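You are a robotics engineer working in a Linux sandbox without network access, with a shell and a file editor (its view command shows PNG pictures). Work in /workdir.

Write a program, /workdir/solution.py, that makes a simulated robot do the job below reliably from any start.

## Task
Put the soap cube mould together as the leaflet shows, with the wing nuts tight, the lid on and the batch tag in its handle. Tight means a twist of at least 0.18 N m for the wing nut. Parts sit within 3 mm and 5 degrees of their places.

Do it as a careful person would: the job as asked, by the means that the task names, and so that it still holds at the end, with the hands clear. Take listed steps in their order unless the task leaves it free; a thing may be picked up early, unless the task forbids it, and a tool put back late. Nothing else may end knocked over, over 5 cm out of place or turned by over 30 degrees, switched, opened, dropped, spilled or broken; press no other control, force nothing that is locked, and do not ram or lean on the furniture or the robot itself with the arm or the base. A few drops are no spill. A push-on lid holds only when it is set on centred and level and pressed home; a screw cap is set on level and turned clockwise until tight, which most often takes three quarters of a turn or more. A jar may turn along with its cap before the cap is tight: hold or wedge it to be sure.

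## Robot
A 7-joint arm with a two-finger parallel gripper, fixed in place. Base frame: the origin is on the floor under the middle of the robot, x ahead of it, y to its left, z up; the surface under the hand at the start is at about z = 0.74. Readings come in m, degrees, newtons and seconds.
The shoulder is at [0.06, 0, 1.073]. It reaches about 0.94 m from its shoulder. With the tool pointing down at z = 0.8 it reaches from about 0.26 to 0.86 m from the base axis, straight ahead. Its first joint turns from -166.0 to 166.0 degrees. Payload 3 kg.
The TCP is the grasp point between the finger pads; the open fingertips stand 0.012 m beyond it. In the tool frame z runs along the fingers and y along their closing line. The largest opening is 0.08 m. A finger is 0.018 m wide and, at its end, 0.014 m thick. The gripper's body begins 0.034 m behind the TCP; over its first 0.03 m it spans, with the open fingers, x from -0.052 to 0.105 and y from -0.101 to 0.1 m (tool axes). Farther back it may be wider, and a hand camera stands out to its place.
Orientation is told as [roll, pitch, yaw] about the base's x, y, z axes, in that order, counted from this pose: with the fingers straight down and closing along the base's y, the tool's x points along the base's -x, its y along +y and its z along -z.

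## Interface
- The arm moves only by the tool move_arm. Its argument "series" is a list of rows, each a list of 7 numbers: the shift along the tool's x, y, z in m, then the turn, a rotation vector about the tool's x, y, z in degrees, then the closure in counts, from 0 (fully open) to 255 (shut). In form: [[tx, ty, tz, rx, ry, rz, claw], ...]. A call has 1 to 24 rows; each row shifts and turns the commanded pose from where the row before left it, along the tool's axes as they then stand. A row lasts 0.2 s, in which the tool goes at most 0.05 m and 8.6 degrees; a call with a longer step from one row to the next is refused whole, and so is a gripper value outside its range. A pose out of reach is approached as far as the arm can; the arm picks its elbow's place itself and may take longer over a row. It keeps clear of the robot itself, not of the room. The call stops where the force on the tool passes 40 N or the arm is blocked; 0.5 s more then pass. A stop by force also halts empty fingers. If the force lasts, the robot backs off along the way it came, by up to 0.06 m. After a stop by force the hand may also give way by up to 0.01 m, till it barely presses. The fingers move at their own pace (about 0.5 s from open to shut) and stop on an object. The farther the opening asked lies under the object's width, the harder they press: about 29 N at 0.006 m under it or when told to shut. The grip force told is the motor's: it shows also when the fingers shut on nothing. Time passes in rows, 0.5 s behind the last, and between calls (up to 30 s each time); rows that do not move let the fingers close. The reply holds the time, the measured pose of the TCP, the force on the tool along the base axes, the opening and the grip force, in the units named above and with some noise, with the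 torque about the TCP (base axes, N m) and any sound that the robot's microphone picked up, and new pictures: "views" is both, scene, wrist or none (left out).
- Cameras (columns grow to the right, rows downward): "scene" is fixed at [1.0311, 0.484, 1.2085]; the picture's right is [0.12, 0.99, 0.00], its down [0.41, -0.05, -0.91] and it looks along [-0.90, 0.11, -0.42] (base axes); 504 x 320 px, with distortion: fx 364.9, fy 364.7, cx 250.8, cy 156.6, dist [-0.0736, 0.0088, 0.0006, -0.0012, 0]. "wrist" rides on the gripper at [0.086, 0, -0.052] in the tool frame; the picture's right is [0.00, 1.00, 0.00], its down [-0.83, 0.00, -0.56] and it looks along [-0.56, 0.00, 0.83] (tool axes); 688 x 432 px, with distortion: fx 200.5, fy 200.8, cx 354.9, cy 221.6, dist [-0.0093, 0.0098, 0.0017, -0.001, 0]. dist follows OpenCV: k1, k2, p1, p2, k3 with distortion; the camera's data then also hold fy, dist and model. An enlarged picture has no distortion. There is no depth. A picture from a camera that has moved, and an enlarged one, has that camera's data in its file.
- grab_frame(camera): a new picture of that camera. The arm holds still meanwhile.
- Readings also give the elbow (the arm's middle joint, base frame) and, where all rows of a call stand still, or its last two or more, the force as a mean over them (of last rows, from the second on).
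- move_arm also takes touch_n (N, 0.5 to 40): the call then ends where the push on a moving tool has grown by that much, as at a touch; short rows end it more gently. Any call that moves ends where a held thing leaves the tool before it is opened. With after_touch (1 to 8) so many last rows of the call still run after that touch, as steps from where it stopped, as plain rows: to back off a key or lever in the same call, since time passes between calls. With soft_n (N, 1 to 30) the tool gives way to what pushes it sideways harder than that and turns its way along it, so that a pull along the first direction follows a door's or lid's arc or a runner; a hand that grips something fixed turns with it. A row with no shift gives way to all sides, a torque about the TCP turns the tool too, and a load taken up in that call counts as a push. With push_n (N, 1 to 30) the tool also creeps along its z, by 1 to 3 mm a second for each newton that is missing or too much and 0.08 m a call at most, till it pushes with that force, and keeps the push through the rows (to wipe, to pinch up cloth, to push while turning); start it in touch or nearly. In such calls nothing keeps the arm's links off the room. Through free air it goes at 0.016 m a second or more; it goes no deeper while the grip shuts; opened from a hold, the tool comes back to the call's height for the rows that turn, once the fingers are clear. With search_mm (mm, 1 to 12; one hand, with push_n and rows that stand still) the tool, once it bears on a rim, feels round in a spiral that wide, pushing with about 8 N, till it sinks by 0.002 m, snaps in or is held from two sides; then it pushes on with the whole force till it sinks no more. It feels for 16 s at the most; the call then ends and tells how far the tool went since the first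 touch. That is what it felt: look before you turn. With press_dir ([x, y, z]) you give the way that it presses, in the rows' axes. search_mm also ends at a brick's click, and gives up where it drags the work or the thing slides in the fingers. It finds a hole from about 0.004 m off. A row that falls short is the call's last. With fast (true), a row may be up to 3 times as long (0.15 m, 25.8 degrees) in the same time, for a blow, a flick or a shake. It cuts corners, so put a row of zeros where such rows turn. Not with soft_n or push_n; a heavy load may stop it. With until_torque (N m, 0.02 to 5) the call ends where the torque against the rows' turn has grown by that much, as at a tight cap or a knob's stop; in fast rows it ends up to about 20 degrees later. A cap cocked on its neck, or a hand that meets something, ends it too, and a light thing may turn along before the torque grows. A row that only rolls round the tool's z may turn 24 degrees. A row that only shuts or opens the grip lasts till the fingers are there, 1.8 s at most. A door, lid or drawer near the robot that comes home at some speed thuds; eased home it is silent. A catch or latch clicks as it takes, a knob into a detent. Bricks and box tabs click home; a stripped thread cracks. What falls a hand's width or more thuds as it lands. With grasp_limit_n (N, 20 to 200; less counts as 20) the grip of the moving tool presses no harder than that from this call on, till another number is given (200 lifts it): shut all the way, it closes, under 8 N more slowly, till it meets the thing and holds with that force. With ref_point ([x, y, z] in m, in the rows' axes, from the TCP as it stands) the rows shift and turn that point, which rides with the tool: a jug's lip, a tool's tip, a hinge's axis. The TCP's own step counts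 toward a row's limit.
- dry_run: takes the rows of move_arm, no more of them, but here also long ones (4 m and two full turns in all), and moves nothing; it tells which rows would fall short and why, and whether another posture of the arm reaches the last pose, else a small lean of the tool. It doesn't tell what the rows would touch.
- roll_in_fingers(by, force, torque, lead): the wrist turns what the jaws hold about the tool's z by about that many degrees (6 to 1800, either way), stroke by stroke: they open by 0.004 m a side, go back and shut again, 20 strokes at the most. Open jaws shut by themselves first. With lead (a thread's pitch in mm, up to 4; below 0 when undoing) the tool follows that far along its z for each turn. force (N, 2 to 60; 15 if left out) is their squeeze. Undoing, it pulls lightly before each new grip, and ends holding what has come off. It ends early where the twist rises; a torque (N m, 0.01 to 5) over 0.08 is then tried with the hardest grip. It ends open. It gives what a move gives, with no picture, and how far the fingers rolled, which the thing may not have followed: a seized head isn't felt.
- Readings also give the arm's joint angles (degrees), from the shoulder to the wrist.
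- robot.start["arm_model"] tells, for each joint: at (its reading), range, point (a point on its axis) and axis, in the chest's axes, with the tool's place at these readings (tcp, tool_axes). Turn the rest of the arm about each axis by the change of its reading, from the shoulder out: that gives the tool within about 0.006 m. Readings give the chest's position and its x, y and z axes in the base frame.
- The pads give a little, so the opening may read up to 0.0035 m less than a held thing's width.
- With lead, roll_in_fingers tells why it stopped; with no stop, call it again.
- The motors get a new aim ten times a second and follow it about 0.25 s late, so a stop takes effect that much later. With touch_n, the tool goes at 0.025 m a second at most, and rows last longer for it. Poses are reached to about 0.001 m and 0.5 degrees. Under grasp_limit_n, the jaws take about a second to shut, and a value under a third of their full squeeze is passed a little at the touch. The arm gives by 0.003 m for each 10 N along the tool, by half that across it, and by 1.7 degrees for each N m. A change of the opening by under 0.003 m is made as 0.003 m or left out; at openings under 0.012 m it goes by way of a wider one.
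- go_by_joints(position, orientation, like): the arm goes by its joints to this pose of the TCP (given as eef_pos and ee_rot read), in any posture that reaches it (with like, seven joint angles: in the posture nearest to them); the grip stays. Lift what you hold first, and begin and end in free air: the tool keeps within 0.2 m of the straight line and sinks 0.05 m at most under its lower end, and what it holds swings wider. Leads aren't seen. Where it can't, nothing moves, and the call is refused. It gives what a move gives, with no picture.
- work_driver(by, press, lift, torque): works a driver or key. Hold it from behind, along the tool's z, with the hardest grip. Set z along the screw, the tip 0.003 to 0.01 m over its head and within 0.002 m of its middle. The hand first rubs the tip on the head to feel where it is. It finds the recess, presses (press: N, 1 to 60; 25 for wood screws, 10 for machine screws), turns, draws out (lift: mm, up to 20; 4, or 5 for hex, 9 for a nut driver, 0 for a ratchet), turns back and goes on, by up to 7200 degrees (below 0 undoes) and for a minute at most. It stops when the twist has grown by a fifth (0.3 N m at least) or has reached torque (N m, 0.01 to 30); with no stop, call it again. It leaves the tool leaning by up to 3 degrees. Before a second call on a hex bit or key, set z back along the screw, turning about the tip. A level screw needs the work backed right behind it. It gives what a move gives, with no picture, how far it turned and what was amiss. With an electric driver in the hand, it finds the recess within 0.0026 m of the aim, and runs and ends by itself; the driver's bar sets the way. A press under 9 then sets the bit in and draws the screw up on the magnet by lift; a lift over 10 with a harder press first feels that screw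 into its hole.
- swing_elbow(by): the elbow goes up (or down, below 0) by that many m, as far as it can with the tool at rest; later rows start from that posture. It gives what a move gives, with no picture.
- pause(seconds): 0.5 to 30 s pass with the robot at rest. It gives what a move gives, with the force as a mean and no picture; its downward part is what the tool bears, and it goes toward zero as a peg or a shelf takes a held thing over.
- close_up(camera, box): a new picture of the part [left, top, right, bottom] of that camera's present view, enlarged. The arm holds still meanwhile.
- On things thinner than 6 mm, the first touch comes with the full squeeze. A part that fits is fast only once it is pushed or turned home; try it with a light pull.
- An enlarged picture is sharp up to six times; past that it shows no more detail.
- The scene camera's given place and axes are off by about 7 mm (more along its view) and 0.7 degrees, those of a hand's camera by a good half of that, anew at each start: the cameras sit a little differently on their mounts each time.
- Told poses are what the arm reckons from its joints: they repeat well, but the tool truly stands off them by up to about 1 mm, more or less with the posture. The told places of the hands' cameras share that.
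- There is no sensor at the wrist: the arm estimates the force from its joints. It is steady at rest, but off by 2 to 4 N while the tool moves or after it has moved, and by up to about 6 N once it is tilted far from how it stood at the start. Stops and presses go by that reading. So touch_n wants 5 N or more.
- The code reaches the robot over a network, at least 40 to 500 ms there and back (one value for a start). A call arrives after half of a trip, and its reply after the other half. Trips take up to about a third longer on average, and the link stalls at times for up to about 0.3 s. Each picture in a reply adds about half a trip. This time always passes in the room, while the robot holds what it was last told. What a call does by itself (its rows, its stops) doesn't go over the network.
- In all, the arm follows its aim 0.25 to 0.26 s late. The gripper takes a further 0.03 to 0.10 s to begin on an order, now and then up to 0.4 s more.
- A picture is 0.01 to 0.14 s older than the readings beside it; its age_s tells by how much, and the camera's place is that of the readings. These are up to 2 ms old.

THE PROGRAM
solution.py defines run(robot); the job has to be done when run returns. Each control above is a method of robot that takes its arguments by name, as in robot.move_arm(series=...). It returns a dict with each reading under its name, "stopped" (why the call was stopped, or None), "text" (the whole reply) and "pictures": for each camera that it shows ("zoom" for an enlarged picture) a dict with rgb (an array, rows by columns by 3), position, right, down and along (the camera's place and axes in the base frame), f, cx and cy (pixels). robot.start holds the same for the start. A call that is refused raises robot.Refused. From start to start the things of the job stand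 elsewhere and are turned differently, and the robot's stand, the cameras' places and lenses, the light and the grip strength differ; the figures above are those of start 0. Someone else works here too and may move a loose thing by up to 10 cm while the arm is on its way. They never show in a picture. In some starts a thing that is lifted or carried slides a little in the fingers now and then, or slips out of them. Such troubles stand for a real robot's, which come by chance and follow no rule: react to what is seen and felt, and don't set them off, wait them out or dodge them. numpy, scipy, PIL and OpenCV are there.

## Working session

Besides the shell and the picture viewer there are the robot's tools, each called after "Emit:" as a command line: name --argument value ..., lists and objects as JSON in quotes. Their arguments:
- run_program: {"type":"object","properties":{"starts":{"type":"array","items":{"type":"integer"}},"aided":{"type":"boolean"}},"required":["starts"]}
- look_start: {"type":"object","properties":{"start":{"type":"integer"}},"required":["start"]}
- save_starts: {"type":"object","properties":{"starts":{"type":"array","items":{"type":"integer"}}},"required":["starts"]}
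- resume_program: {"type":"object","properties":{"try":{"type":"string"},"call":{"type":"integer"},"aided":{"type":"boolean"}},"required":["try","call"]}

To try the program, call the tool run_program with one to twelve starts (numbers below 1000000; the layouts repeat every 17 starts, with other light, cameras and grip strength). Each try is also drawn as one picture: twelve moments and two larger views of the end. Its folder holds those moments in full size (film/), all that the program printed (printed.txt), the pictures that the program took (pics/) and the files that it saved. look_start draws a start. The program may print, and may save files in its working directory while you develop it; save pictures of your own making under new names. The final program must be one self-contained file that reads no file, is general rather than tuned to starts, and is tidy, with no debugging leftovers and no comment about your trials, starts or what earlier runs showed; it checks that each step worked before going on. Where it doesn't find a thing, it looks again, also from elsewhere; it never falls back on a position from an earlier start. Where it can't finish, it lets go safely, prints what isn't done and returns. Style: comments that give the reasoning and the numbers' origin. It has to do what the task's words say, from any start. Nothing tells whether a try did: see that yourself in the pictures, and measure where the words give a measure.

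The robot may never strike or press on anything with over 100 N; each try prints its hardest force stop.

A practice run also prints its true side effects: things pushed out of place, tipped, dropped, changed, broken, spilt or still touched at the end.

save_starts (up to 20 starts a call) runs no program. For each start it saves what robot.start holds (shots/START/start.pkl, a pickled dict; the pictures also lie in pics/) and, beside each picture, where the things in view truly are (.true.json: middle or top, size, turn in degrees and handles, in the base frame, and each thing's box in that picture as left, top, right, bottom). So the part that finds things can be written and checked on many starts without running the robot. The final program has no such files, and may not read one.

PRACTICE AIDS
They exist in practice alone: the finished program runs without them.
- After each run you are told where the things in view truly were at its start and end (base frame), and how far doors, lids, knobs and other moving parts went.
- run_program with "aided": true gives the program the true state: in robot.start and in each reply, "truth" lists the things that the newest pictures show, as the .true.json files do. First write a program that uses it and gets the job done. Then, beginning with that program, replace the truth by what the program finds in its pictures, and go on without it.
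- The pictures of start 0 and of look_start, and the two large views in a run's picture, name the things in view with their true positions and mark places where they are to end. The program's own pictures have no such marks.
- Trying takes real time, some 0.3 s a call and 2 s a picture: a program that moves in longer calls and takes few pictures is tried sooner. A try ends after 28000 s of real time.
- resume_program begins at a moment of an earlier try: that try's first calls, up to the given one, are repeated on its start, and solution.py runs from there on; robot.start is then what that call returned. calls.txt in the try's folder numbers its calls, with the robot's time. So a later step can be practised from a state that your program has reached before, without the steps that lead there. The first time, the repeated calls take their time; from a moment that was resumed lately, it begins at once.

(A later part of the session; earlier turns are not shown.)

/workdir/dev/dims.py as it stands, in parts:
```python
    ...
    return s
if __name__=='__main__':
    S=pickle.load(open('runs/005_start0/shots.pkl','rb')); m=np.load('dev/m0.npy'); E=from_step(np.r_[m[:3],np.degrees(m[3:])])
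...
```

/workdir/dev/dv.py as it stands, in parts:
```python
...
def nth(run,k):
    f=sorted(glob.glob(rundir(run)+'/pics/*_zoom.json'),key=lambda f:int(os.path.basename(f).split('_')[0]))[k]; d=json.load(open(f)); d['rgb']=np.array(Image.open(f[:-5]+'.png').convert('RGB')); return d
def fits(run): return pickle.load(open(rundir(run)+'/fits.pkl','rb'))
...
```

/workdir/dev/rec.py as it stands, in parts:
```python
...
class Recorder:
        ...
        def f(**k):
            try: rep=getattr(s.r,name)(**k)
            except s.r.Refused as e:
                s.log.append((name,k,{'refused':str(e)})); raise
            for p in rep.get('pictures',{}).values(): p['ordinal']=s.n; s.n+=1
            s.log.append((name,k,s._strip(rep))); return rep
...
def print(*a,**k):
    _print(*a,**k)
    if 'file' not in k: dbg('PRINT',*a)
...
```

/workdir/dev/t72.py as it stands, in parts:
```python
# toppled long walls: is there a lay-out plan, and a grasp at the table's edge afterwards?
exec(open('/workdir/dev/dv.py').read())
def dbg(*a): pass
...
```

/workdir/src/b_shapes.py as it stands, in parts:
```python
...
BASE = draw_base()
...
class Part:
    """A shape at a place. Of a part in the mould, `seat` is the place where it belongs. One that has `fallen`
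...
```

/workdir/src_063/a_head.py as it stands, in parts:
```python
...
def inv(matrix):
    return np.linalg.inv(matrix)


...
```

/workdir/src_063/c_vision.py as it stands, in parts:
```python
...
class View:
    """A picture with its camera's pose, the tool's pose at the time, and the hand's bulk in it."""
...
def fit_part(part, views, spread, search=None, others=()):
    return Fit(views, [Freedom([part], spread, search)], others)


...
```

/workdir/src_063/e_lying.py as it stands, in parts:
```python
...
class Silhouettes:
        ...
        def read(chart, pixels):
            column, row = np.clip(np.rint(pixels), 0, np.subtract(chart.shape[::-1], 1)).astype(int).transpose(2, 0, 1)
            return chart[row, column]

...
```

View /workdir/runs/063_start128/film.png

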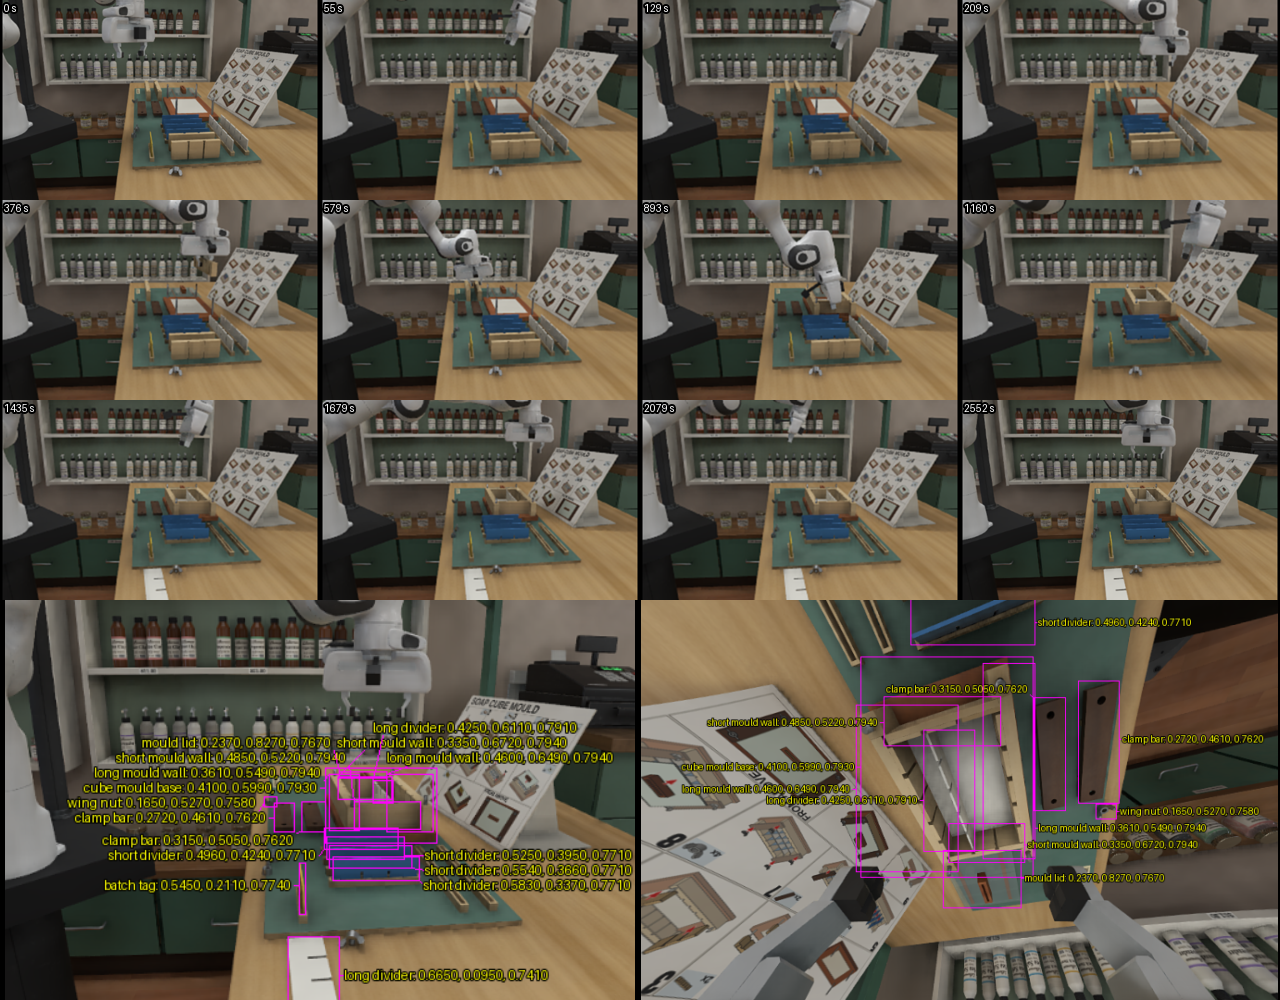

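```bash
cd /workdir && grep -h "mount \[" runs/06[23]_*/dbg.txt runs/05[47]_*/dbg.txt | sed 's/.*mount//' | awk '{print}' | cut -c1-120 | head -42; grep -h "^\[[0-9]*|[0-9]*\] base" runs/063_*/dbg.txt | cut -c1-120; sed -n '/^class Freedom/,$p' src/c_vision.py
```

```text
 [ 0.24  3.74 -2.23 -0.11 -0.07 -0.25] base [214.35 670.08 768.75] tilt 0.09 rms 0.36 0.93
 [ 4.62 -0.89 -8.31 -0.15  0.04 -0.06] base [115.51 678.07 768.87] tilt 0.09 rms 0.46 2.08
 [-0.92 -2.37 -8.3  -0.22 -0.11 -0.08] base [144.78 728.58 768.46] tilt 0.1 rms 0.41 2.07
 [-0.24 -0.72 -2.34 -0.21  0.4   0.28] base [411.71 599.59 769.51] tilt 0.16 rms 0.42 1.43
 [ 3.23  2.36 -7.03 -0.07 -0.03  0.38] base [185.81 721.25 769.37] tilt 0.11 rms 0.54 1.76
 [ 0.85 -1.39 -6.28 -0.35  0.27  0.21] base [116.12 677.98 768.45] tilt 0.06 rms 0.41 1.57
 [ 4.42 -1.33 -1.28 -0.05 -0.33  0.17] base [118.19 615.91 769.08] tilt 0.11 rms 0.36 1.1
 [ 0.34 -0.04 -4.81 -0.27 -0.03  0.13] base [142.85 618.43 769.91] tilt 0.03 rms 0.35 1.2
 [-1.01  0.03  0.4  -0.15  0.    0.25] base [164.62 719.46 769.04] tilt 0.05 rms 0.27 0.86
 [-1.1   0.37  2.63 -0.09 -0.25 -0.3 ] base [143.98 728.68 768.35] tilt 0.02 rms 0.34 0.77
 [-0.12 -0.07  1.9  -0.49  0.25  0.09] base [ 99.99 705.97 769.41] tilt 0.13 rms 0.46 1.44
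 [ 4.8  -9.91 19.12 -0.44 -0.23  0.35] base [415.4  596.16 754.7 ] tilt 0.15 rms 5.19 26.27
 [ 2.31  0.99 -4.54 -0.24  0.48 -0.08] base [154.7  721.02 769.42] tilt 0.09 rms 0.46 1.21
 [  2.13  -0.49 -14.6   -0.57  -0.47  -0.26] base [199.55 613.92 768.51] tilt 0.07 rms 0.68 3.65
 [ 0.37  0.68 -9.47  0.05 -0.01  0.04] base [214.92 619.86 768.48] tilt 0.1 rms 0.47 2.37
 [-4.71 -1.09  1.12 -0.25  0.15  0.2 ] base [164.7  719.84 769.19] tilt 0.02 rms 0.37 1.18
 [ 3.05 -0.52  0.95  0.26 -0.49 -0.23] base [107.09 630.4  768.92] tilt 0.06 rms 0.37 1.24
 [ 1.04  0.67  3.55  0.17 -0.2  -0.34] base [214.56 670.17 769.35] tilt 0.05 rms 0.36 1.2
 [-1.65  0.83  2.62 -0.36 -0.15 -0.38] base [165.29 670.19 769.21] tilt 0.13 rms 0.4 0.96
 [-0.25 -3.93 -5.   -0.07  0.1  -0.16] base [158.49 622.73 768.75] tilt 0.12 rms 0.45 1.25
 [ 2.68 -0.45 -5.98  0.04  0.23 -0.1 ] base [184.37 720.31 768.92] tilt 0.12 rms 0.38 1.5
 [ 0.53 -3.1   1.58 -0.51  0.46  0.38] base [115.69 677.5  768.91] tilt 0.08 rms 0.47 1.27
 [-0.48  0.52 -0.61 -0.18  0.22  0.08] base [118.88 615.54 768.98] tilt 0.1 rms 0.32 0.77
 [ 1.65 -2.08 -1.12 -0.2  -0.05 -0.09] base [143.55 618.5  768.35] tilt 0.13 rms 0.25 0.52
 [ 3.21 -1.06  0.01  0.68  0.03 -0.16] base [164.78 719.81 768.61] tilt 0.06 rms 0.42 1.7
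 [ 5.   -1.27 -5.94 -0.2   0.25  0.06] base [215.68 619.31 768.7 ] tilt 0.09 rms 0.45 1.48
 [ 4.58  2.05 -1.63  0.19  0.27  0.1 ] base [164.85 719.94 769.17] tilt 0.08 rms 0.43 1.56
 [-2.48 -0.86 -1.07  0.28 -0.29  0.09] base [165.29 719.59 768.6 ] tilt 0.06 rms 0.33 0.73
 [-0.34  0.36  4.79 -0.1   0.41 -0.1 ] base [143.96 728.61 769.16] tilt 0.08 rms 0.44 1.2
 [-1.52 -1.99  0.1  -0.05 -0.35  0.05] base [ 99.94 706.48 767.9 ] tilt 0.07 rms 0.37 0.89
 [ 6.45  0.89  1.08  0.12  0.27 -0.16] base [411.15 600.46 769.13] tilt 0.07 rms 0.38 1.61
 [ 2.77  0.32 -3.67 -0.44 -0.1   0.16] base [153.99 720.73 769.54] tilt 0.07 rms 0.48 1.67
 [ 7.02 -0.5   7.2   0.25  0.16  0.05] base [199.78 614.64 769.46] tilt 0.07 rms 0.56 1.8
 [ 0.9   1.41 -4.69 -0.04  0.2   0.11] base [215.45 619.86 769.17] tilt 0.13 rms 0.39 1.26
 [ 2.96 -3.7  -0.3   0.06  0.16 -0.04] base [165.05 719.83 768.91] tilt 0.08 rms 0.33 0.93
 [ 6.8   0.94  0.1  -0.21 -0.09 -0.12] base [165.16 719.21 768.83] tilt 0.14 rms 0.52 1.7
 [ 7.99  3.06 -0.24  0.09  0.19 -0.21] base [107.2  630.17 768.94] tilt 0.06 rms 0.49 2.0
 [ 3.39  2.35 -6.73 -0.15  0.1   0.21] base [216.53 669.73 768.68] tilt 0.13 rms 0.53 1.68
 [ 2.96  1.54 -1.42 -0.1   0.15 -0.11] base [165.12 669.48 768.72] tilt 0.07 rms 0.36 1.06
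 [ 6.79 -2.51  5.64 -0.12  0.06  0.15] base [160.01 621.81 769.45] tilt 0.11 rms 0.52 1.7
[3|0] base [164.   709.98 769.  ] 178.8 [188.85 720.04 761.65] 178.76 0.94
[3|0] base [128.2  681.78 769.  ] 178.8 [119.04 678.61 762.52] 178.9 0.92
[3|0] base [112.1  615.78 769.  ] 178.8 [121.66 617.16 768.22] 179.18 0.94
[3|0] base [145.9  625.88 769.  ] 1.2 [142.89 617.85 765.73] 1.2 0.92
[3|0] base [174.   713.88 769.  ] 0.0 [163.55 718.44 768.94] 0.2 0.93
[3|0] base [172.   717.98 769.  ] 177.6 [140.79 728.   770.67] 177.54 0.93
[3|0] base [ 54.   724.08 769.  ] 178.8 [101.79 702.67 771.14] -179.85 0.89
[3|0] base [415.9 612.  769. ] 134.4 [412.34 591.37 777.61] 135.22 0.93
[3|0] base [139.8  721.98 769.  ] 1.2 [160.57 719.38 764.47] 179.89 0.94
[3|0] base [192.1 633.9 769. ] 0.0 [198.69 613.96 754.95] 0.48 0.91
[3|0] base [239.9 620.1 769. ] 0.0 [216.01 621.69 759.17] 0.02 0.92
[3|0] base [178.   739.98 769.  ] 178.8 [160.68 719.84 770.12] -179.87 0.92
class Freedom:
    """A way in which some parts may be off together, in all views or in just one.

    `spread` is how far (m, degrees, along and about the pivot's axes) they may be expected to be off;
    a zero holds that direction. `search` is how far to try every pose first, which keeps a row of like
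    edges from catching the fit.
    """

    def __init__(self, parts, spread, search=None, pivot=None, view=None):
        self.parts, self.view, self.search = parts, view, search
        self.pivot = parts[0].place if pivot is None else pivot
        self.spread = np.maximum(spread, 1e-7)
        self.step = np.zeros(6)

    @property
    def motion(self):
        return self.pivot @ from_step(self.step) @ inv(self.pivot)

    def moves(self, part, view):
        return part in self.parts and self.view in (None, view)


class Fit:
    """Moves parts by their freedoms until their edges lie on the colour steps in the views.

    The freedoms are searched in their order; `others` only hide edges.
    """

    def __init__(self, views, freedoms, others=()):
        self.views, self.freedoms, self.others = views, freedoms, others
        self.parts = list(dict.fromkeys(part for freedom in freedoms for part in freedom.parts))
        self.owners, self.weights, self.crosswise = np.zeros(0, int), np.zeros(0), np.zeros(0, bool)
        for freedom in freedoms:
            if freedom.search is not None:
                self._search(freedom)
        for slack in (0.8 * MM, 0.25 * MM):
            self._settle(slack)

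    def place_of(self, part, view=None):
        place = part.place
        for freedom in reversed(self.freedoms):
            if freedom.moves(part, view):
                place = freedom.motion @ place
        return place

    def found(self, parts):
        """How many visible edge pieces of these parts were found, and how many there are."""
        mine = np.isin(self.owners, [self.parts.index(part) for part in parts])
        return self.weights[mine].sum(), mine.sum()

    def support_of(self, parts):
        """The share of their visible edges that was found, 0 to 1; a handful of edges proves nothing."""
        found, count = self.found(parts)
        return found / max(count, 20)

    def merit_of(self, parts):
        """For choosing between poses: an edge that isn't found counts against one, or the one that shows most would win."""
        found, count = self.found(parts)
        return found - 0.36 * count

    @property
    def place(self):
        return self.place_of(self.parts[0])

    @property
    def support(self):
        return self.support_of(self.parts)

    @property
    def cross_support(self):
        """The support of the edges across a part. Its long edges fit as well when it is shifted along them."""
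        return self.weights[self.crosswise].sum() / max(self.crosswise.sum(), 4)

    def _edges(self, reach, freedoms):
        """For each view: the edges, and how they move with these freedoms."""
        for view in self.views:
            edges = Edges(view, [Part(part.shape, self.place_of(part, view)) for part in self.parts], self.others, reach)
            if len(edges.points):
                moved = (np.array([freedom.moves(part, view) for part in self.parts]) for freedom in freedoms)
                yield edges, np.hstack([edges.jacobian(freedom.motion @ freedom.pivot) * mask[edges.owners, None]
                                        for freedom, mask in zip(freedoms, moved)])

    def _search(self, freedom):
        arm = max(np.linalg.norm(part.shape.size[:2]) / 2 for part in freedom.parts) * np.pi / 180
        lengths = np.array(freedom.search) * (1, 1, 1, arm, arm, arm)
        # A grid of some 4000 poses, evenly spaced in what they move the edges by.
        pitch = max(0.3 * MM, (np.prod(2 * lengths[lengths > 0]) / 4000) ** (1 / np.count_nonzero(lengths)))
        axes = [np.linspace(-far, far, 2 * int(np.ceil(length / pitch)) + 1) for far, length in zip(freedom.search, lengths)]
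        grid = np.stack(np.meshgrid(*axes), -1).reshape(-1, 6).astype(np.float32)
        votes = -0.5 * np.sum((grid / freedom.spread) ** 2, axis=1)
        for edges, jacobian in self._edges(np.linalg.norm(lengths), [freedom]):
            votes += edges.votes(grid, jacobian, 0.6 * pitch)
        freedom.step = grid[np.argmax(votes)].astype(float)

    def _settle(self, slack):
        found = list(self._edges(3 * slack, self.freedoms))
        if not found:
            return
        steps = np.concatenate([freedom.step for freedom in self.freedoms])
        prior = np.diag(np.concatenate([freedom.spread for freedom in self.freedoms]) ** -2.0)
        change = np.zeros_like(steps)
        for narrowing in (1.5, 1.0, 1.0, 0.8, 0.7, 0.7):
            normal, pull = prior.copy(), -prior @ (steps + change)
            for edges, jacobian in found:
                gaps, weights = edges.match(jacobian @ change, narrowing * np.hypot(0.8, slack / edges.pixel_size))
                # A step is placed to 0.4 px and drawn to 0.1 mm; neighbours share their errors, hence the 4.
                weights = weights / (4 * (0.4 ** 2 + (0.1 * MM / edges.pixel_size) ** 2))
                normal += (jacobian.T * weights) @ jacobian
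                pull += (jacobian.T * weights) @ gaps
            change += np.linalg.solve(normal, pull)
        for freedom, step, doubt in zip(self.freedoms, change.reshape(-1, 6), np.diag(np.linalg.inv(normal)).reshape(-1, 6)):
            freedom.step, freedom.doubt = to_step(from_step(freedom.step) @ from_step(step)), np.sqrt(doubt)
        self.owners = np.concatenate([edges.owners for edges, _ in found])
        self.crosswise = np.concatenate([edges.crosswise for edges, _ in found])
        self.weights = np.concatenate([edges.match(jacobian @ change, np.hypot(1.0, 0.4 * MM / edges.pixel_size))[1]
                                       for edges, jacobian in found])


def fit_part(part, views, spread, search=None, others=()):
    return Fit(views, [Freedom([part], spread, search)], others)


def calibrate(views, base, mount):
    """The hand camera's true pose on the tool and the base's pose, from views of the base."""
    sightings = []
    for view in views:
        fit = fit_part(Part(BASE, base), [view], (0.01, 0.01, 0.01, 1, 1, 2), (0.01, 0.01, 0.008, 0, 0, 1.5))
        fit = fit_part(Part(BASE, fit.place), [view], (0.005, 0.005, 0.005, 1, 1, 1), (0.002, 0.002, 0, 0.6, 0.6, 0))
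        if fit.support > 0.5:
            sightings.append((view.tool, inv(view.camera) @ fit.place))
    if len(sightings) < 4:
        raise Trouble('the base was not seen well enough')

    def misfits(steps):
        # The arm stands about 0.5 mm and 0.1 degree off its told pose; the camera 4 mm and 0.4 degree off its own.
        place, camera = base @ from_step(steps[:6]), mount @ from_step(steps[6:])
        offsets = [to_step(inv(tool) @ place @ inv(seen) @ inv(camera)) for tool, seen in sightings]
        return np.r_[np.ravel(offsets / np.repeat((0.5 * MM, 0.1), 3)), steps[6:] / np.repeat((4 * MM, 0.4), 3)]

    result = least_squares(misfits, np.zeros(12), x_scale=np.tile(np.repeat((MM, 0.1), 3), 2), loss='soft_l1')
    dbg('  mount', mmdeg(result.x[6:]), 'base', (base @ from_step(result.x[:6]))[:3, 3] * 1e3, 'tilt', tilt_of(base @ from_step(result.x[:6])), 'rms', np.std(result.fun), np.abs(result.fun).max())
    return base @ from_step(result.x[:6]), mount @ from_step(result.x[6:])
```

```bash
cd /workdir && cat dev/dv.py | sed -n 1,135p | cut -c1-220; sed -n 1,75p src/c_vision.py
```

```text
import sys,pickle,glob,json,time,os
for f in sorted(glob.glob('/workdir/src/*.py')): exec(compile(open(f).read(),f,'exec'))
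from PIL import Image, ImageDraw
np.set_printoptions(precision=2,suppress=True,linewidth=170)
MT=pose((.086,-.0016,-.0518),Rotation.from_matrix(np.array([[0,1,0],[-.827,0,-.5622],[-.5622,0,.827]]).T).as_matrix())
def overlay(view,things,others=(),scale=2,crop=False,hand=False,gain=1.):
    im=cv2.resize(np.clip(view.rgb*gain,0,255).astype(np.uint8),None,fx=scale,fy=scale,interpolation=cv2.INTER_CUBIC)
    if hand and len(view.hand):
        u,v=np.meshgrid(np.arange(0,view.extent[0],4),np.arange(0,view.extent[1],4)); uv=np.c_[u.ravel(),v.ravel()]
        P=apply(view.camera,np.c_[(uv-view.centre)/view.focal,np.ones(len(uv))])
        for q in uv[view.hidden(P,view.hand)]: cv2.circle(im,tuple(int(a) for a in (q+.5)*scale),1,(255,0,255),-1)
    e=Edges(view,things,others,.001) if things else None
    if e is not None and len(e.points):
        g,w=e.match(np.zeros(len(e.points)),np.hypot(1,.4*MM/e.pixel_size))
        for p,n,ww in zip(e.pixels,e.normals,w):
            t=np.array([n[1],-n[0]])*2.5/scale; a=((p-t+.5)*scale-.5)*16; b=((p+t+.5)*scale-.5)*16
            cv2.line(im,tuple(int(x) for x in a),tuple(int(x) for x in b),(0,255,0) if ww>.5 else (255,255,0) if ww>.15 else (255,0,0),1,cv2.LINE_AA,4)
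        if crop:
            lo=np.maximum((e.pixels.min(0)-15)*scale,0).astype(int); hi=((e.pixels.max(0)+15)*scale).astype(int); im=im[lo[1]:hi[1],lo[0]:hi[0]]
    return im
def sheet(ims,out='/workdir/m1.png',width=1500,labels=None):
    x=y=h=0; pos=[]
    for i in ims:
        if x+i.shape[1]>width and x>0: x=0;y+=h+3;h=0
        pos.append((x,y)); x+=i.shape[1]+3; h=max(h,i.shape[0])
    W=Image.new('RGB',(max(p[0]+i.shape[1] for p,i in zip(pos,ims)),y+h)); d=ImageDraw.Draw(W)
    for k,(p,i) in enumerate(zip(pos,ims)):
        W.paste(Image.fromarray(np.ascontiguousarray(i).astype(np.uint8)),p)
        if labels: d.text((p[0]+2,p[1]+2),str(labels[k]),fill=(255,255,0))
    W.save(out)
def mmdeg(step): return np.array(step)*[1e3,1e3,1e3,1,1,1]
def dbg(*a): print(*a)
def load(run,idx):
    "picture dict of call idx in a run folder"
    f=glob.glob(f'/workdir/runs/{run}/pics/{idx:03d}_*.json')[-1]; d=json.load(open(f)); d['rgb']=np.array(Image.open(f[:-5]+'.png').convert('RGB')); return d
def zooms(run): return [int(os.path.basename(f)[:3]) for f in sorted(glob.glob(f'/workdir/runs/{run}/pics/*_zoom.json'))]
def pics(run): return [int(os.path.basename(f)[:3]) for f in sorted(glob.glob(f'/workdir/runs/{run}/pics/*.json'))]
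SHN={s.name:s for s in (BASE,LONG_WALL,SHORT_WALL,LONG_DIVIDER,SHORT_DIVIDER,BAR,LID,TAG,NUT)}
def rundir(run): return sorted(glob.glob(f'/workdir/runs/{run}*'))[0]
def nth(run,k):
    f=sorted(glob.glob(rundir(run)+'/pics/*_zoom.json'),key=lambda f:int(os.path.basename(f).split('_')[0]))[k]; d=json.load(open(f)); d['rgb']=np.array(Image.open(f[:-5]+'.png').convert('RGB')); return d
def fits(run): return pickle.load(open(rundir(run)+'/fits.pkl','rb'))
def refit(run,k):
    "views, freedoms, others of a recorded fit"
    f=fits(run)[k]; P=[Part(SHN[n],p) for n,p in f['parts']]; V=[View(nth(run,o),c,t,op) for o,c,t,op in f['views']]
    return V,[Freedom([P[i] for i in idx],sp,se,pv,None if v is None else V[v]) for idx,sp,se,pv,v,_ in f['freedoms']],[Part(SHN[n],p) for n,p in f['others']]
def show_fit(fit,scale=1.5,gain=1.2,crop=False):
    return [overlay(v,[Part(p.shape,fit.place_of(p,v)) for p in fit.parts],fit.others,scale=scale,gain=gain,crop=crop) for v in fit.views]
SURVEY={s:(f'013_start{s}' if s in (1,2,5,6,7) else f'014_start{s}') for s in range(17)}
def survey(s):
    run=SURVEY[s]; d=pickle.load(open(rundir(run)+'/survey.pkl','rb'))
    d['views']=[View(nth(run,o),c,t,op) for o,t,c,op in d['views']]; return d
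SH={'long mould wall':LONG_WALL,'short mould wall':SHORT_WALL,'long divider':LONG_DIVIDER,'short divider':SHORT_DIVIDER,'clamp bar':BAR,'mould lid':LID,'batch tag':TAG,'wing nut':NUT}
def true_parts(s):
    th={}
    for t in survey_truth(s): th[(t['name'],tuple(t['centre']))]=t
    for c in ('scene','wrist'):
        for t in json.load(open(f'/workdir/shots/{s}/pics/000_{c}.true.json'))['things']: th[(t['name'],tuple(t['centre']))]=t
    out=[]
    for t in th.values():
        if t['name'] in SH:
            sh=SH[t['name']]; p=Part(sh,standing(np.array(t['centre'])-(0,0,sh.size[2]/2),t['yaw']-(90 if sh is BAR else 0))); p.t=t
            if not any(q.shape is sh and distance(q.place,p.place)<.003 for q in out): out.append(p)
    return out
def survey_truth(s): return pickle.load(open(rundir(SURVEY[s])+'/survey.pkl','rb'))['truth']
class _R: pass
def restore(run,call):
    "arm, bench (as saved at that call) and the call log"
    d=rundir(run); L=pickle.load(open(d+'/rec.pkl','rb')); r=_R(); r.start=L[0][2]
    for p,sh in zip(('wrist','scene'),((432,688,3),(320,504,3))): r.start['pictures'][p]['rgb']=np.zeros(sh)
    arm=Arm(r); s=pickle.loads(pickle.load(open(d+'/states.pkl','rb'))[call]); arm.mount,arm.room_camera=s['mount'],s['room']
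    bench=Bench(arm); bench.base=s['base']; bench.mat=raised(s['base'],-.02); bench.white=s['white']; bench.built=[Part(SHN[n],p,q) for n,p,q in s['built']]; bench.loose=[Part(SHN[n],p) for n,p in s['loose']]
    return arm,bench,L
def views_of(run,arm,L,a,b,camera='wrist'):
    out=[]; w=.08
    for i,(n,k,r) in enumerate(L[:b+1]):
        w=r.get('gripper_width',w)
        if i>=a and n=='close_up' and k['camera']==camera:
            p=nth(run,r['pictures']['zoom']['ordinal'])
            if camera=='wrist': t=told_camera(p)@inv(arm.told_mount); out.append(View(p,t@arm.mount,t,w))
            else: out.append(View(p,arm.room_camera))
    return out

def add_fixtures(run,arm,bench,L):
    S=pickle.load(open(rundir(run)+'/states.pkl','rb')); k=min(S); s=pickle.loads(S[k]); V=views_of(run,arm,L,0,k)
    if len(V)>40 or not s['built']==[]: pass
    V=[v for v in V if abs(tilt_of(v.tool@DOWN)-20)<1 and v.eye[2]>1.09][-5:] if not s['built'] else V
    floor=raised(s['base'],-.02); bench.mat=floor
    mat,bench.table=find_mat_and_table(V,floor@FIELD_MIDDLE,FIELD,bench.white); bench.fixtures=[mat,bench.table]
    for n,p in s['loose']:
        sh=SHN[n]; foot=raised(p,floor[2,3]-p[2,3])
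        if sh in RACKS: bench.fixtures.append(Part(RACKS[sh],foot))
        elif sh is BAR: bench.fixtures+=[Part(BAR_REST,foot@shift(x)) for x in (-.04,.04)]
def restore2(run,call=None):
    "with the saved fixtures; call = last state at or before it"
    S=pickle.load(open(rundir(run)+'/states.pkl','rb')); k=max(c for c in S if call is None or c<=call); arm,bench,L=restore(run,k); s=pickle.loads(S[k])
    for p,f in zip(bench.loose,s['fallen']): p.fallen=f
    for n,size,p in s['fixtures']:
        sh=TABLE_SLAB if n=='table' else BAR_REST if n=='rest' else next(r for r in RACKS.values() if abs(r.size[0]-size[0])<.001) if n=='rack' else draw_plain(n,size/MM,25)
        bench.fixtures.append(Part(sh,p))
    bench.table=bench.fixtures[1]
    return arm,bench,L

# --------------------------------------------------------------------------- pictures and edge fits

def told_camera(picture):
    axes = np.array([picture['right'], picture['down'], picture['along']]).T
    return pose(picture['position'], Rotation.from_matrix(axes).as_matrix())


class View:
    """A picture with its camera's pose, the tool's pose at the time, and the hand's bulk in it."""

    def __init__(self, picture, camera, tool=None, opening=0.0):
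        self.rgb = np.asarray(picture['rgb'], np.float32)
        self.focal = np.array([picture['f'], picture.get('fy', picture['f'])])
        self.centre = np.array([picture['cx'], picture['cy']])
        self.dist = picture.get('dist')
        self.extent = np.array(self.rgb.shape[1::-1])
        self.camera, self.tool = camera, tool
        self.hand = np.zeros((0, Shape.FACES, 4))
        if tool is not None:
            # 1 mm oversize, so that no edge of the hand is taken for a part's.
            solids = Part(draw_hand(round(opening / MM)), tool).solids() - (0, 0, 0, MM)
            self.hand = solids[(solids @ camera[:, 3]).max(axis=1) > 0]

    @property
    def eye(self):
        return self.camera[:3, 3]

    def project(self, points):
        local = (np.asarray(points) - self.eye) @ self.camera[:3, :3]
        # What lies behind the camera is thrown far out of the picture.
        xy = np.where(local[..., 2:] > 0.005, local[..., :2] / np.maximum(local[..., 2:], 0.005), 9.0)
        if self.dist is not None:
            k1, k2, p1, p2 = self.dist[:4]
            x, y = xy[..., 0], xy[..., 1]
            r = np.minimum(x * x + y * y, 2.0 * np.sum((self.extent / 2 / self.focal) ** 2))
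            gain = 1 + k1 * r + k2 * r * r
            xy = np.stack([x * gain + 2 * p1 * x * y + p2 * (r + 2 * x * x),
                           y * gain + 2 * p2 * x * y + p1 * (r + 2 * y * y)], -1)
        return xy * self.focal + self.centre

    def ground(self, pixels, level):
        """The points at this height that the pixels show (in a picture without distortion)."""
        flat = (pixels - self.centre) / self.focal
        rays = np.concatenate([flat, np.ones_like(flat[..., :1])], axis=-1) @ self.camera[:3, :3].T
        return self.eye + rays * ((level - self.eye[2]) / np.minimum(rays[..., 2], -0.1))[..., None]

    def per_mm(self, point):
        return self.focal[0] * MM / np.linalg.norm(point - self.eye)

    def edge_chart(self, per_mm, blur):
        """The direction of the colour step at each pixel, doubled, so that it is the same from dark to light as from
        light to dark. A clear step counts as 1 however strong it is; then all is blurred by so many mm."""
        down, across = np.gradient(cv2.GaussianBlur(self.rgb, None, 0.3 * per_mm), axis=(0, 1))
        doubled = np.sum((across + 1j * down) ** 2, axis=-1) * (per_mm / (np.linalg.norm(self.rgb, axis=-1) + 40)) ** 2
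        return ndimage.gaussian_filter(doubled / (np.abs(doubled) + 0.08 ** 2), blur * per_mm).astype(np.complex64)

    def inside(self, pixels, margin=2):
        return np.all((pixels > margin) & (pixels < self.extent - 1 - margin), axis=-1)

    def sample(self, pixels):
        """Colours at a two-dimensional array of pixels."""
        return cv2.remap(self.rgb, pixels.astype(np.float32), None, cv2.INTER_LINEAR, borderMode=cv2.BORDER_REPLICATE)

    def shows(self, pixels):
        """Which pixels lie in the picture and not on the hand, which is looked for at every fourth one."""
        grid = np.stack(np.meshgrid(*(np.arange(0, size + 4, 4) for size in self.extent)), axis=-1)
        rays = np.dstack([(grid - self.centre) / self.focal, np.ones(grid.shape[:2])])
        on_hand = self.hidden(apply(self.camera, rays.reshape(-1, 3)), self.hand).reshape(grid.shape[:2])
        column, row = np.moveaxis(np.rint(np.clip(pixels, 0, self.extent) / 4).astype(int), -1, 0)
        return self.inside(pixels) & ~ndimage.binary_dilation(on_hand)[row, column]

    def hidden(self, points, solids):
        """Which points have one of the solids between them and the camera."""
        if not len(solids):
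```

```bash
cd /workdir && cat > dev/t73.py <<'E'
# calibration data of many runs: support of each sighting, and how far the first guess was off
exec(open('/workdir/dev/dv.py').read())
def dbg(*a): pass
def calib_data(run):
    F=fits(run); ks=[k for k,f in enumerate(F[:30]) if len(f['views'])==1 and f['freedoms'][0][2] is not None and np.allclose(f['freedoms'][0][2],(0.01,0.01,0.008,0,0,1.5))]
    V=[View(nth(run,o),c,t,op) for k in ks for o,c,t,op in F[k]['views']]
    return V,F[ks[0]]['parts'][0][1],inv(V[0].tool)@V[0].camera
if __name__=='__main__' and len(sys.argv)>1 and sys.argv[1]=='show':
  for d in sorted(glob.glob('/workdir/runs/063_*')):
    run=os.path.basename(d); V,base,mount=calib_data(run); out=[]
    for v in V:
        fit=fit_part(Part(BASE,base),[v],(0.01,0.01,0.01,1,1,2),(0.01,0.01,0.008,0,0,1.5))
        fit=fit_part(Part(BASE,fit.place),[v],(0.005,0.005,0.005,1,1,1),(0.002,0.002,0,0.6,0.6,0))
        out.append(f'{fit.support:.2f}'+str(((inv(base)@fit.place)[:3,3]*1e3).round().astype(int)).replace('  ',' '))
    print(run[-3:],*out,flush=True)
E
python3 dev/t73.py show
```

```text
121 0.94[-1 -2 0] 0.93[-4 -2 0] 0.94[0 5 1] 0.94[1 3 0] 0.92[-2 5 0] 0.92[-5 5 0]
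122 0.90[ 1 -3 1] 0.90[-2 -3 0] 0.91[-1 4 2] 0.92[-1 3 1] 0.89[-4 2 0] 0.89[-6 2 1]
123 0.90[-2 -4 0] 0.91[-2 -5 0] 0.92[-1 0 1] 0.93[0 0 1] 0.90[-5 2 0] 0.90[-5 2 0]
124 0.90[2 0 0] 0.90[ 0 0 -1] 0.91[0 3 0] 0.91[0 2 0] 0.88[0 1 0] 0.89[-2 1 0]
125 0.92[0 2 0] 0.92[0 2 0] 0.92[0 0 0] 0.94[1 0 0] 0.91[2 0 0] 0.92[2 0 0]
126 0.93[ 1 3 -1] 0.93[2 4 0] 0.94[ 1 -2 -1] 0.95[ 1 -1 0] 0.93[ 4 -2 0] 0.92[ 5 -2 0]
127 0.89[-5 2 -1] 0.89[-4 2 0] 0.90[-1 0 -2] 0.91[-1 0 -1] 0.88[0 5 0] 0.87[ 1 4 -1]
128 0.53[ 8 1 -2] 0.55[3 1 0] 0.94[-2 -6 -6] 0.93[-2 -4 -2] 0.92[ 0 11 1] 0.90[ 3 10 -3]
129 0.93[-5 -3 0] 0.93[-7 -3 0] 0.93[-2 4 1] 0.93[-2 3 0] 0.92[-5 6 0] 0.92[-6 6 0]
130 0.88[7 0 1] 0.88[2 0 0] 0.90[ 1 10 3] 0.87[1 6 1] 0.87[-1 0 -1] 0.88[-6 0 1]
131 0.90[ 4 -2 1] 0.91[ 1 -2 0] 0.90[-1 5 4] 0.92[-1 3 1] 0.89[-3 -1 0] 0.90[-6 -1 1]
132 0.89[3 4 0] 0.90[4 4 0] 0.91[ 0 -1 0] 0.92[ 0 -1 0] 0.89[ 4 -4 0] 0.89[ 5 -4 0]
```

```bash
cd /workdir && grep -n "=====" runs/063_start131/dbg.txt | cut -c1-130 | head -14; awk '/===== short divider/{n++} n==2' runs/063_start131/dbg.txt | grep -v "  mould " | cut -c1-200 | head -44
```

```text
6:[40|33] ===== make room -24 0 0 6.8
10:[54|34] ===== long wall grasp 0 0 0 45.0 yaw -180 way 0.0  t 100.6
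29:[95|51] ===== long wall grasp 0 0 0 45.0 yaw -176 way 0.0  t 154.5
49:[135|69] ===== short wall grasp 0 0 0 46.0 yaw 90 way 0.0  t 206.7
63:[162|79] ===== short wall grasp 0 0 0 46.0 yaw 90 way 0.0  t 237.3
107:[225|107] ===== long divider grasp 0 0 0 42.0 yaw 0 way 0.0  t 298.0
123:[260|124] ===== long divider grasp -48 -4 0 42.0 yaw 0 way 0.0  t 340.8
139:[295|141] ===== short divider grasp 40 0 0 42.0 yaw 90 way 0.0  t 384.4
237:[465|291] ===== short divider grasp -32 0 0 42.0 yaw 90 way 180.0 fallen t 574.9
317:[578|343] ===== short divider grasp 32 0 0 42.0 yaw 90 way 0.0  t 692.5
346:[625|362] ===== again short divider grasp 0 0 0 42.0
458:[753|425] ===== again short divider grasp 0 0 0 42.0
570:[881|488] ===== again short divider grasp 0 0 0 42.0
683:[1009|551] ===== again short divider grasp 0 0 0 42.0
[465|291] ===== short divider grasp -32 0 0 42.0 yaw 90 way 180.0 fallen t 574.9
[472|291]   lifted 2.2 [ 1.  -1.4 -1.2] [0.4  0.2  0.05]
[481|295]   down  [0. 0. 0.] [ 0.85  0.21 44.66  0.03 -1.76  0.25] [1.4 1.1 7.5] lowest -30.48
[485|297]   down  [0. 0. 0.] [ 0.05  0.49 45.11  0.03 -1.55  0.22] [1.2 0.6 6.3] lowest -30.27
[489|299]   down  [0. 0. 0.] [ 0.47 -0.5  45.26  0.1  -1.32 -0.31] [ 0.7 -0.6  5.5] lowest -30.15
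[493|301]   down  [0.  0.7 0. ] [ 0.47 -0.66 44.94  0.04 -1.61  0.27] [ 1.4 -0.2  6.1] lowest -29.94
[497|303]   down  [ 0.  -0.7  0. ] [ 0.75  0.43 45.21  0.   -1.52 -0.04] [2.1 1.9 7.3] lowest -29.7
[501|305]   down  [0.7 0.  0. ] [-0.71  0.19 44.73 -0.15 -1.6  -0.18] [0.5 0.3 5.4] lowest -29.54
[505|307]   down  [-0.7  0.   0. ] [ 1.24  0.04 45.23  0.04 -1.88 -0.22] [0.9 1.3 7. ] lowest -29.22
[509|309]   down  [0.   0.   0.42] [ 0.4   0.34 44.95  0.04 -1.72  0.28] [ 1.6 -0.5  5.3] lowest -28.95
[513|311]   down  [ 0.    0.   -0.42] [ 0.67  0.74 45.39  0.25 -1.34 -0.5 ] [-0.4 -1.   5.3] lowest -28.89
[517|313]   down  [0.7 0.7 0. ] [-0.24  0.06 45.4  -0.04 -1.3  -0.07] [-0.4 -1.4  5.9] lowest -28.7
[521|315]   down  [-0.7 -0.7  0. ] [ 2.01  0.83 45.18 -0.   -1.61  0.14] [2.  1.1 7.8] lowest -28.59
[525|317]   down  [ 0.7 -0.7  0. ] [-0.48  1.19 45.04 -0.09 -1.42  0.03] [1.4 1.2 5.6] lowest -28.55
[529|319]   down  [-0.7  0.7  0. ] [ 2.29 -0.58 45.22 -0.11 -1.31  0.11] [1.1 0.4 6.5] lowest -28.21
[533|321]   down  [0. 0. 0.] [ 0.93  0.85 45.24 -0.   -1.41  0.08] [1.5 0.7 6.5] lowest -28.06
[537|323]   down  [0. 0. 0.] [ 0.85  0.83 44.96 -0.09 -1.59  0.07] [ 0.4 -0.2  6.1] lowest -27.83
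[541|325]   down  [0. 0. 0.] [ 0.93  0.05 44.58 -0.02 -1.65 -0.4 ] [-0.2  0.   5.7] lowest -27.58
[545|327]   down  [0. 1. 0.] [ 0.7  -0.07 44.45  0.21 -1.79 -0.15] [ 1.2 -0.5  6. ] lowest -27.49
[549|329]   down  [ 0. -1.  0.] [ 0.44  2.3  45.82 -0.07 -1.05  0.32] [0.4 0.2 8.2] lowest -27.53
[553|331]   down  [1.6 0.  0. ] [-0.5   0.68 45.44  0.07 -1.27  0.08] [ 0.3 -1.1  8.2] lowest -27.62
[557|333]   down  [-1.6  0.   0. ] [ 2.32  0.65 45.74  0.07 -1.17  0.02] [ 0.2 -0.7  8.7] lowest -27.51
[561|335]   down  [0.  0.  0.6] [-0.18  1.01 45.5  -0.15 -1.2   0.45] [ 0.7 -1.2  7.7] lowest -27.65
[563|335]    stopped: stopped in row 4: the force on the tool changed by as much as was aske [ 1.2 -0.4  3.5] [-0.02  0.42  0.11] 2.2
[565|337]   down  [ 0.   0.  -0.6] [ 0.76  0.42 46.08 -0.2  -0.78 -0.5 ] [ 1.2 -0.4  3.5] lowest -27.7
[569|339]   down  [1.6 1.  0. ] [-2.64 -0.44 41.16  0.14  0.46 -0.02] [2.7 1.9 2.7] lowest -27.79
[574|341]   down  [-1.6 -1.   0. ] [-2.88  0.38 -1.81 -0.05  0.48 -0.06] [-0.6  6.6  4.8] lowest -27.29
[578|343]   in seat [-0.45 -0.9  -0.04  0.19  1.01  0.01] 0.79
```

```bash
cd /workdir && sed -n 139,236p runs/063_start131/dbg.txt | grep -v "  mould \[" | cut -c1-180 | sed -n '1,12p;26,44p'; echo ...; sed -n 317,360p runs/063_start131/dbg.txt | grep -v "  mould \[" | cut -c1-180 | head -24; grep -h "force on the tool passed" runs/063_start131/dbg.txt | cut -c1-20,100-200
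```

```text
[295|141] ===== short divider grasp 40 0 0 42.0 yaw 90 way 0.0  t 384.4
[299|142]   part  [ 0.25  0.37  0.26 -0.21 -0.03  0.02] 0.93 0.86 60
[304|142]   lifted 2.2 [ 0.4 -0.8 -0.7] [0.3  0.01 0.02]
[313|150]   mould again [ 0.35 -0.28 -0.24 -0.04 -0.05 -0.04] [np.float64(0.82), np.float64(0.82), np.float64(0.32), np.float64(0.82), np.float64(0.3), np.float64(0.48), np.float64
[321|154]   down  [0. 0. 0.] [-0.55 -0.06 44.96  0.01  1.51 -0.03] [0.8 0.6 5. ] lowest -30.74
[325|156]   down  [0. 0. 0.] [-0.73  0.15 45.18 -0.02  1.54  0.05] [0.9 0.5 5.2] lowest -30.43
[329|158]   down  [0. 0. 0.] [-0.45  0.15 44.73  0.1   1.58  0.08] [0.3 1.4 5.9] lowest -30.24
[333|160]   down  [0.  0.7 0. ] [-0.48  0.56 44.65  0.13  1.85  0.08] [1.3 2.1 5.9] lowest -29.82
[337|162]   down  [ 0.  -0.7  0. ] [-1.28 -0.61 44.1  -0.09  2.1   0.13] [1.1 1.2 6.3] lowest -29.54
[341|164]   down  [0.7 0.  0. ] [ 0.33  0.39 44.57 -0.11  1.63  0.07] [0.9 0.6 6.2] lowest -29.72
[345|166]   down  [-0.7  0.   0. ] [-1.76  0.12 44.87 -0.04  1.61 -0.22] [ 0.7 -0.5  6. ] lowest -28.99
[349|168]   down  [0.   0.   0.42] [-1.17  0.35 45.06  0.26  1.72  0.35] [0.6 0.4 6. ] lowest -28.78
[405|196]   down  [ 0.   0.  -0.6] [-1.14  0.56 44.21 -0.2   1.28 -0.5 ] [ 0.  -1.2  6.8] lowest -27.16
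[409|198]   down  [1.6 1.  0. ] [ 0.1   1.23 44.63  0.18  1.06 -0.25] [ 0.7 -2.6  8. ] lowest -27.34
[413|200]   down  [-1.6 -1.   0. ] [-4.4  -0.43 44.14 -0.16  1.71 -0.06] [-0.7 -0.6  7. ] lowest -27.26
[417|202]   down  [ 1.6 -1.   0. ] [ 0.25 -0.44 44.93  0.16  1.16  0.07] [-1.  -1.5  7.2] lowest -27.35
[421|204]   down  [-1.6  1.   0. ] [-3.19  0.41 44.32 -0.31  1.35 -0.18] [-1.1 -0.5  8. ] lowest -27.31
[422|204] PRINT the short divider would not go in; looking again
[427|204]    stopped: stopped in row 8: the force on the tool changed by as much as was aske [ 0.8 -2.1  2.7] [0.32 0.18 0.07] 2.2
[433|211]   mould again [ 0.74 -0.25 -0.57 -0.19 -0.05 -0.05] [np.float64(0.85), np.float64(0.85), np.float64(0.31), np.float64(0.85), np.float64(0.3), np.float64(0.5), np.float64(
[437|216]   in seat [-0.4  -0.82 16.7  -0.23  0.66  0.07] 0.47
[455|217]   mat [0.6  0.39 0.   0.   0.   0.06]
[465|227]   mat [-1.1   0.03  0.    0.    0.   -0.13]
[465|291]   measured short divider near [520.61 533.52 770.4 ] at [400.1  536.33 778.47] tilt 6.26 yaw 90.1 fallen True 0.84
[465|291] survey 6 views, missing ['wing nut']
...
[578|343] ===== short divider grasp 32 0 0 42.0 yaw 90 way 0.0  t 692.5
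[582|344]   part  [-0.18  0.5   0.33 -0.13 -0.02  0.06] 0.94 0.89 60
[587|344]   lifted 2.2 [ 1.9 -0.5 -1.1] [0.22 0.29 0.04]
[596|348]   down  [0. 0. 0.] [-0.4   0.18 44.54 -0.21  1.87 -0.1 ] [3.6 0.9 6.7] lowest -30.71
[600|350]   down  [0. 0. 0.] [-0.33  0.16 44.71 -0.13  1.61 -0.05] [1.9 0.1 4.9] lowest -30.39
[604|352]   down  [0. 0. 0.] [-0.4   0.59 44.65  0.13  1.82  0.02] [2.5 0.1 4.5] lowest -30.25
[608|354]   down  [0.  0.7 0. ] [-0.58  1.   44.65  0.16  2.05  0.02] [ 2.3 -1.1  6. ] lowest -29.9
[612|356]   down  [ 0.  -0.7  0. ] [-0.41 -0.57 44.79 -0.03  1.81 -0.03] [ 1.9 -1.1  5.5] lowest -29.68
[616|358]   down  [0.7 0.  0. ] [ 1.96  0.7  43.55  0.11  0.58  0.07] [1.6 3.3 5.4] lowest -29.75
[621|360]   down  [-0.7  0.   0. ] [ 1.1   1.06 -0.21  0.11 -0.04 -0.16] [1.7 6.4 3.6] lowest -29.08
[625|362]   in seat [ 0.36 -0.04  9.55  0.07 -0.19  0.13] 0.83
[625|362] ===== again short divider grasp 0 0 0 42.0
[635|364]    stopped: stopped in row 2: the force on the tool changed by as much as was aske [ 0.4 -1.4  2.1] [ 0.12  0.17 -0.01] 1.8
[637|366]   down  [0. 0. 0.] [ 0.44  0.58  9.85  0.16 -0.34 -0.14] [ 0.4 -1.4  2.1] lowest -27.61
[639|366]    stopped: stopped in row 2: the force on the tool changed by as much as was aske [1.5 0.2 1.2] [0.13 0.22 0.05] 1.8
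[641|368]   down  [0. 0. 0.] [-1.18 -0.02 10.31 -0.07  0.1   0.31] [1.5 0.2 1.2] lowest -27.25
[643|368]    stopped: stopped in row 2: the force on the tool changed by as much as was aske [ 1.7 -0.8  1.3] [0.05 0.28 0.1 ] 1.8
[645|370]   down  [0. 0. 0.] [ 0.76 -0.38  9.81  0.13 -0.11 -0.24] [ 1.7 -0.8  1.3] lowest -27.39
[811|451]    stopped 0.3 -0.1] [0.07 0.17 0.08] 1.8
[819|455]    stopped-1.3  0.6] [0.14 0.05 0.13] 1.8
[855|473]    stopped-1.7  2.2] [0.36 0.39 0.17] 1.8
[1235|660]    stoppe -2.  -0.8] [0.3  0.53 0.14] 1.8
[1355|719]    stoppe -1.4  1.9] [0.26 0.18 0.04] 1.8
```

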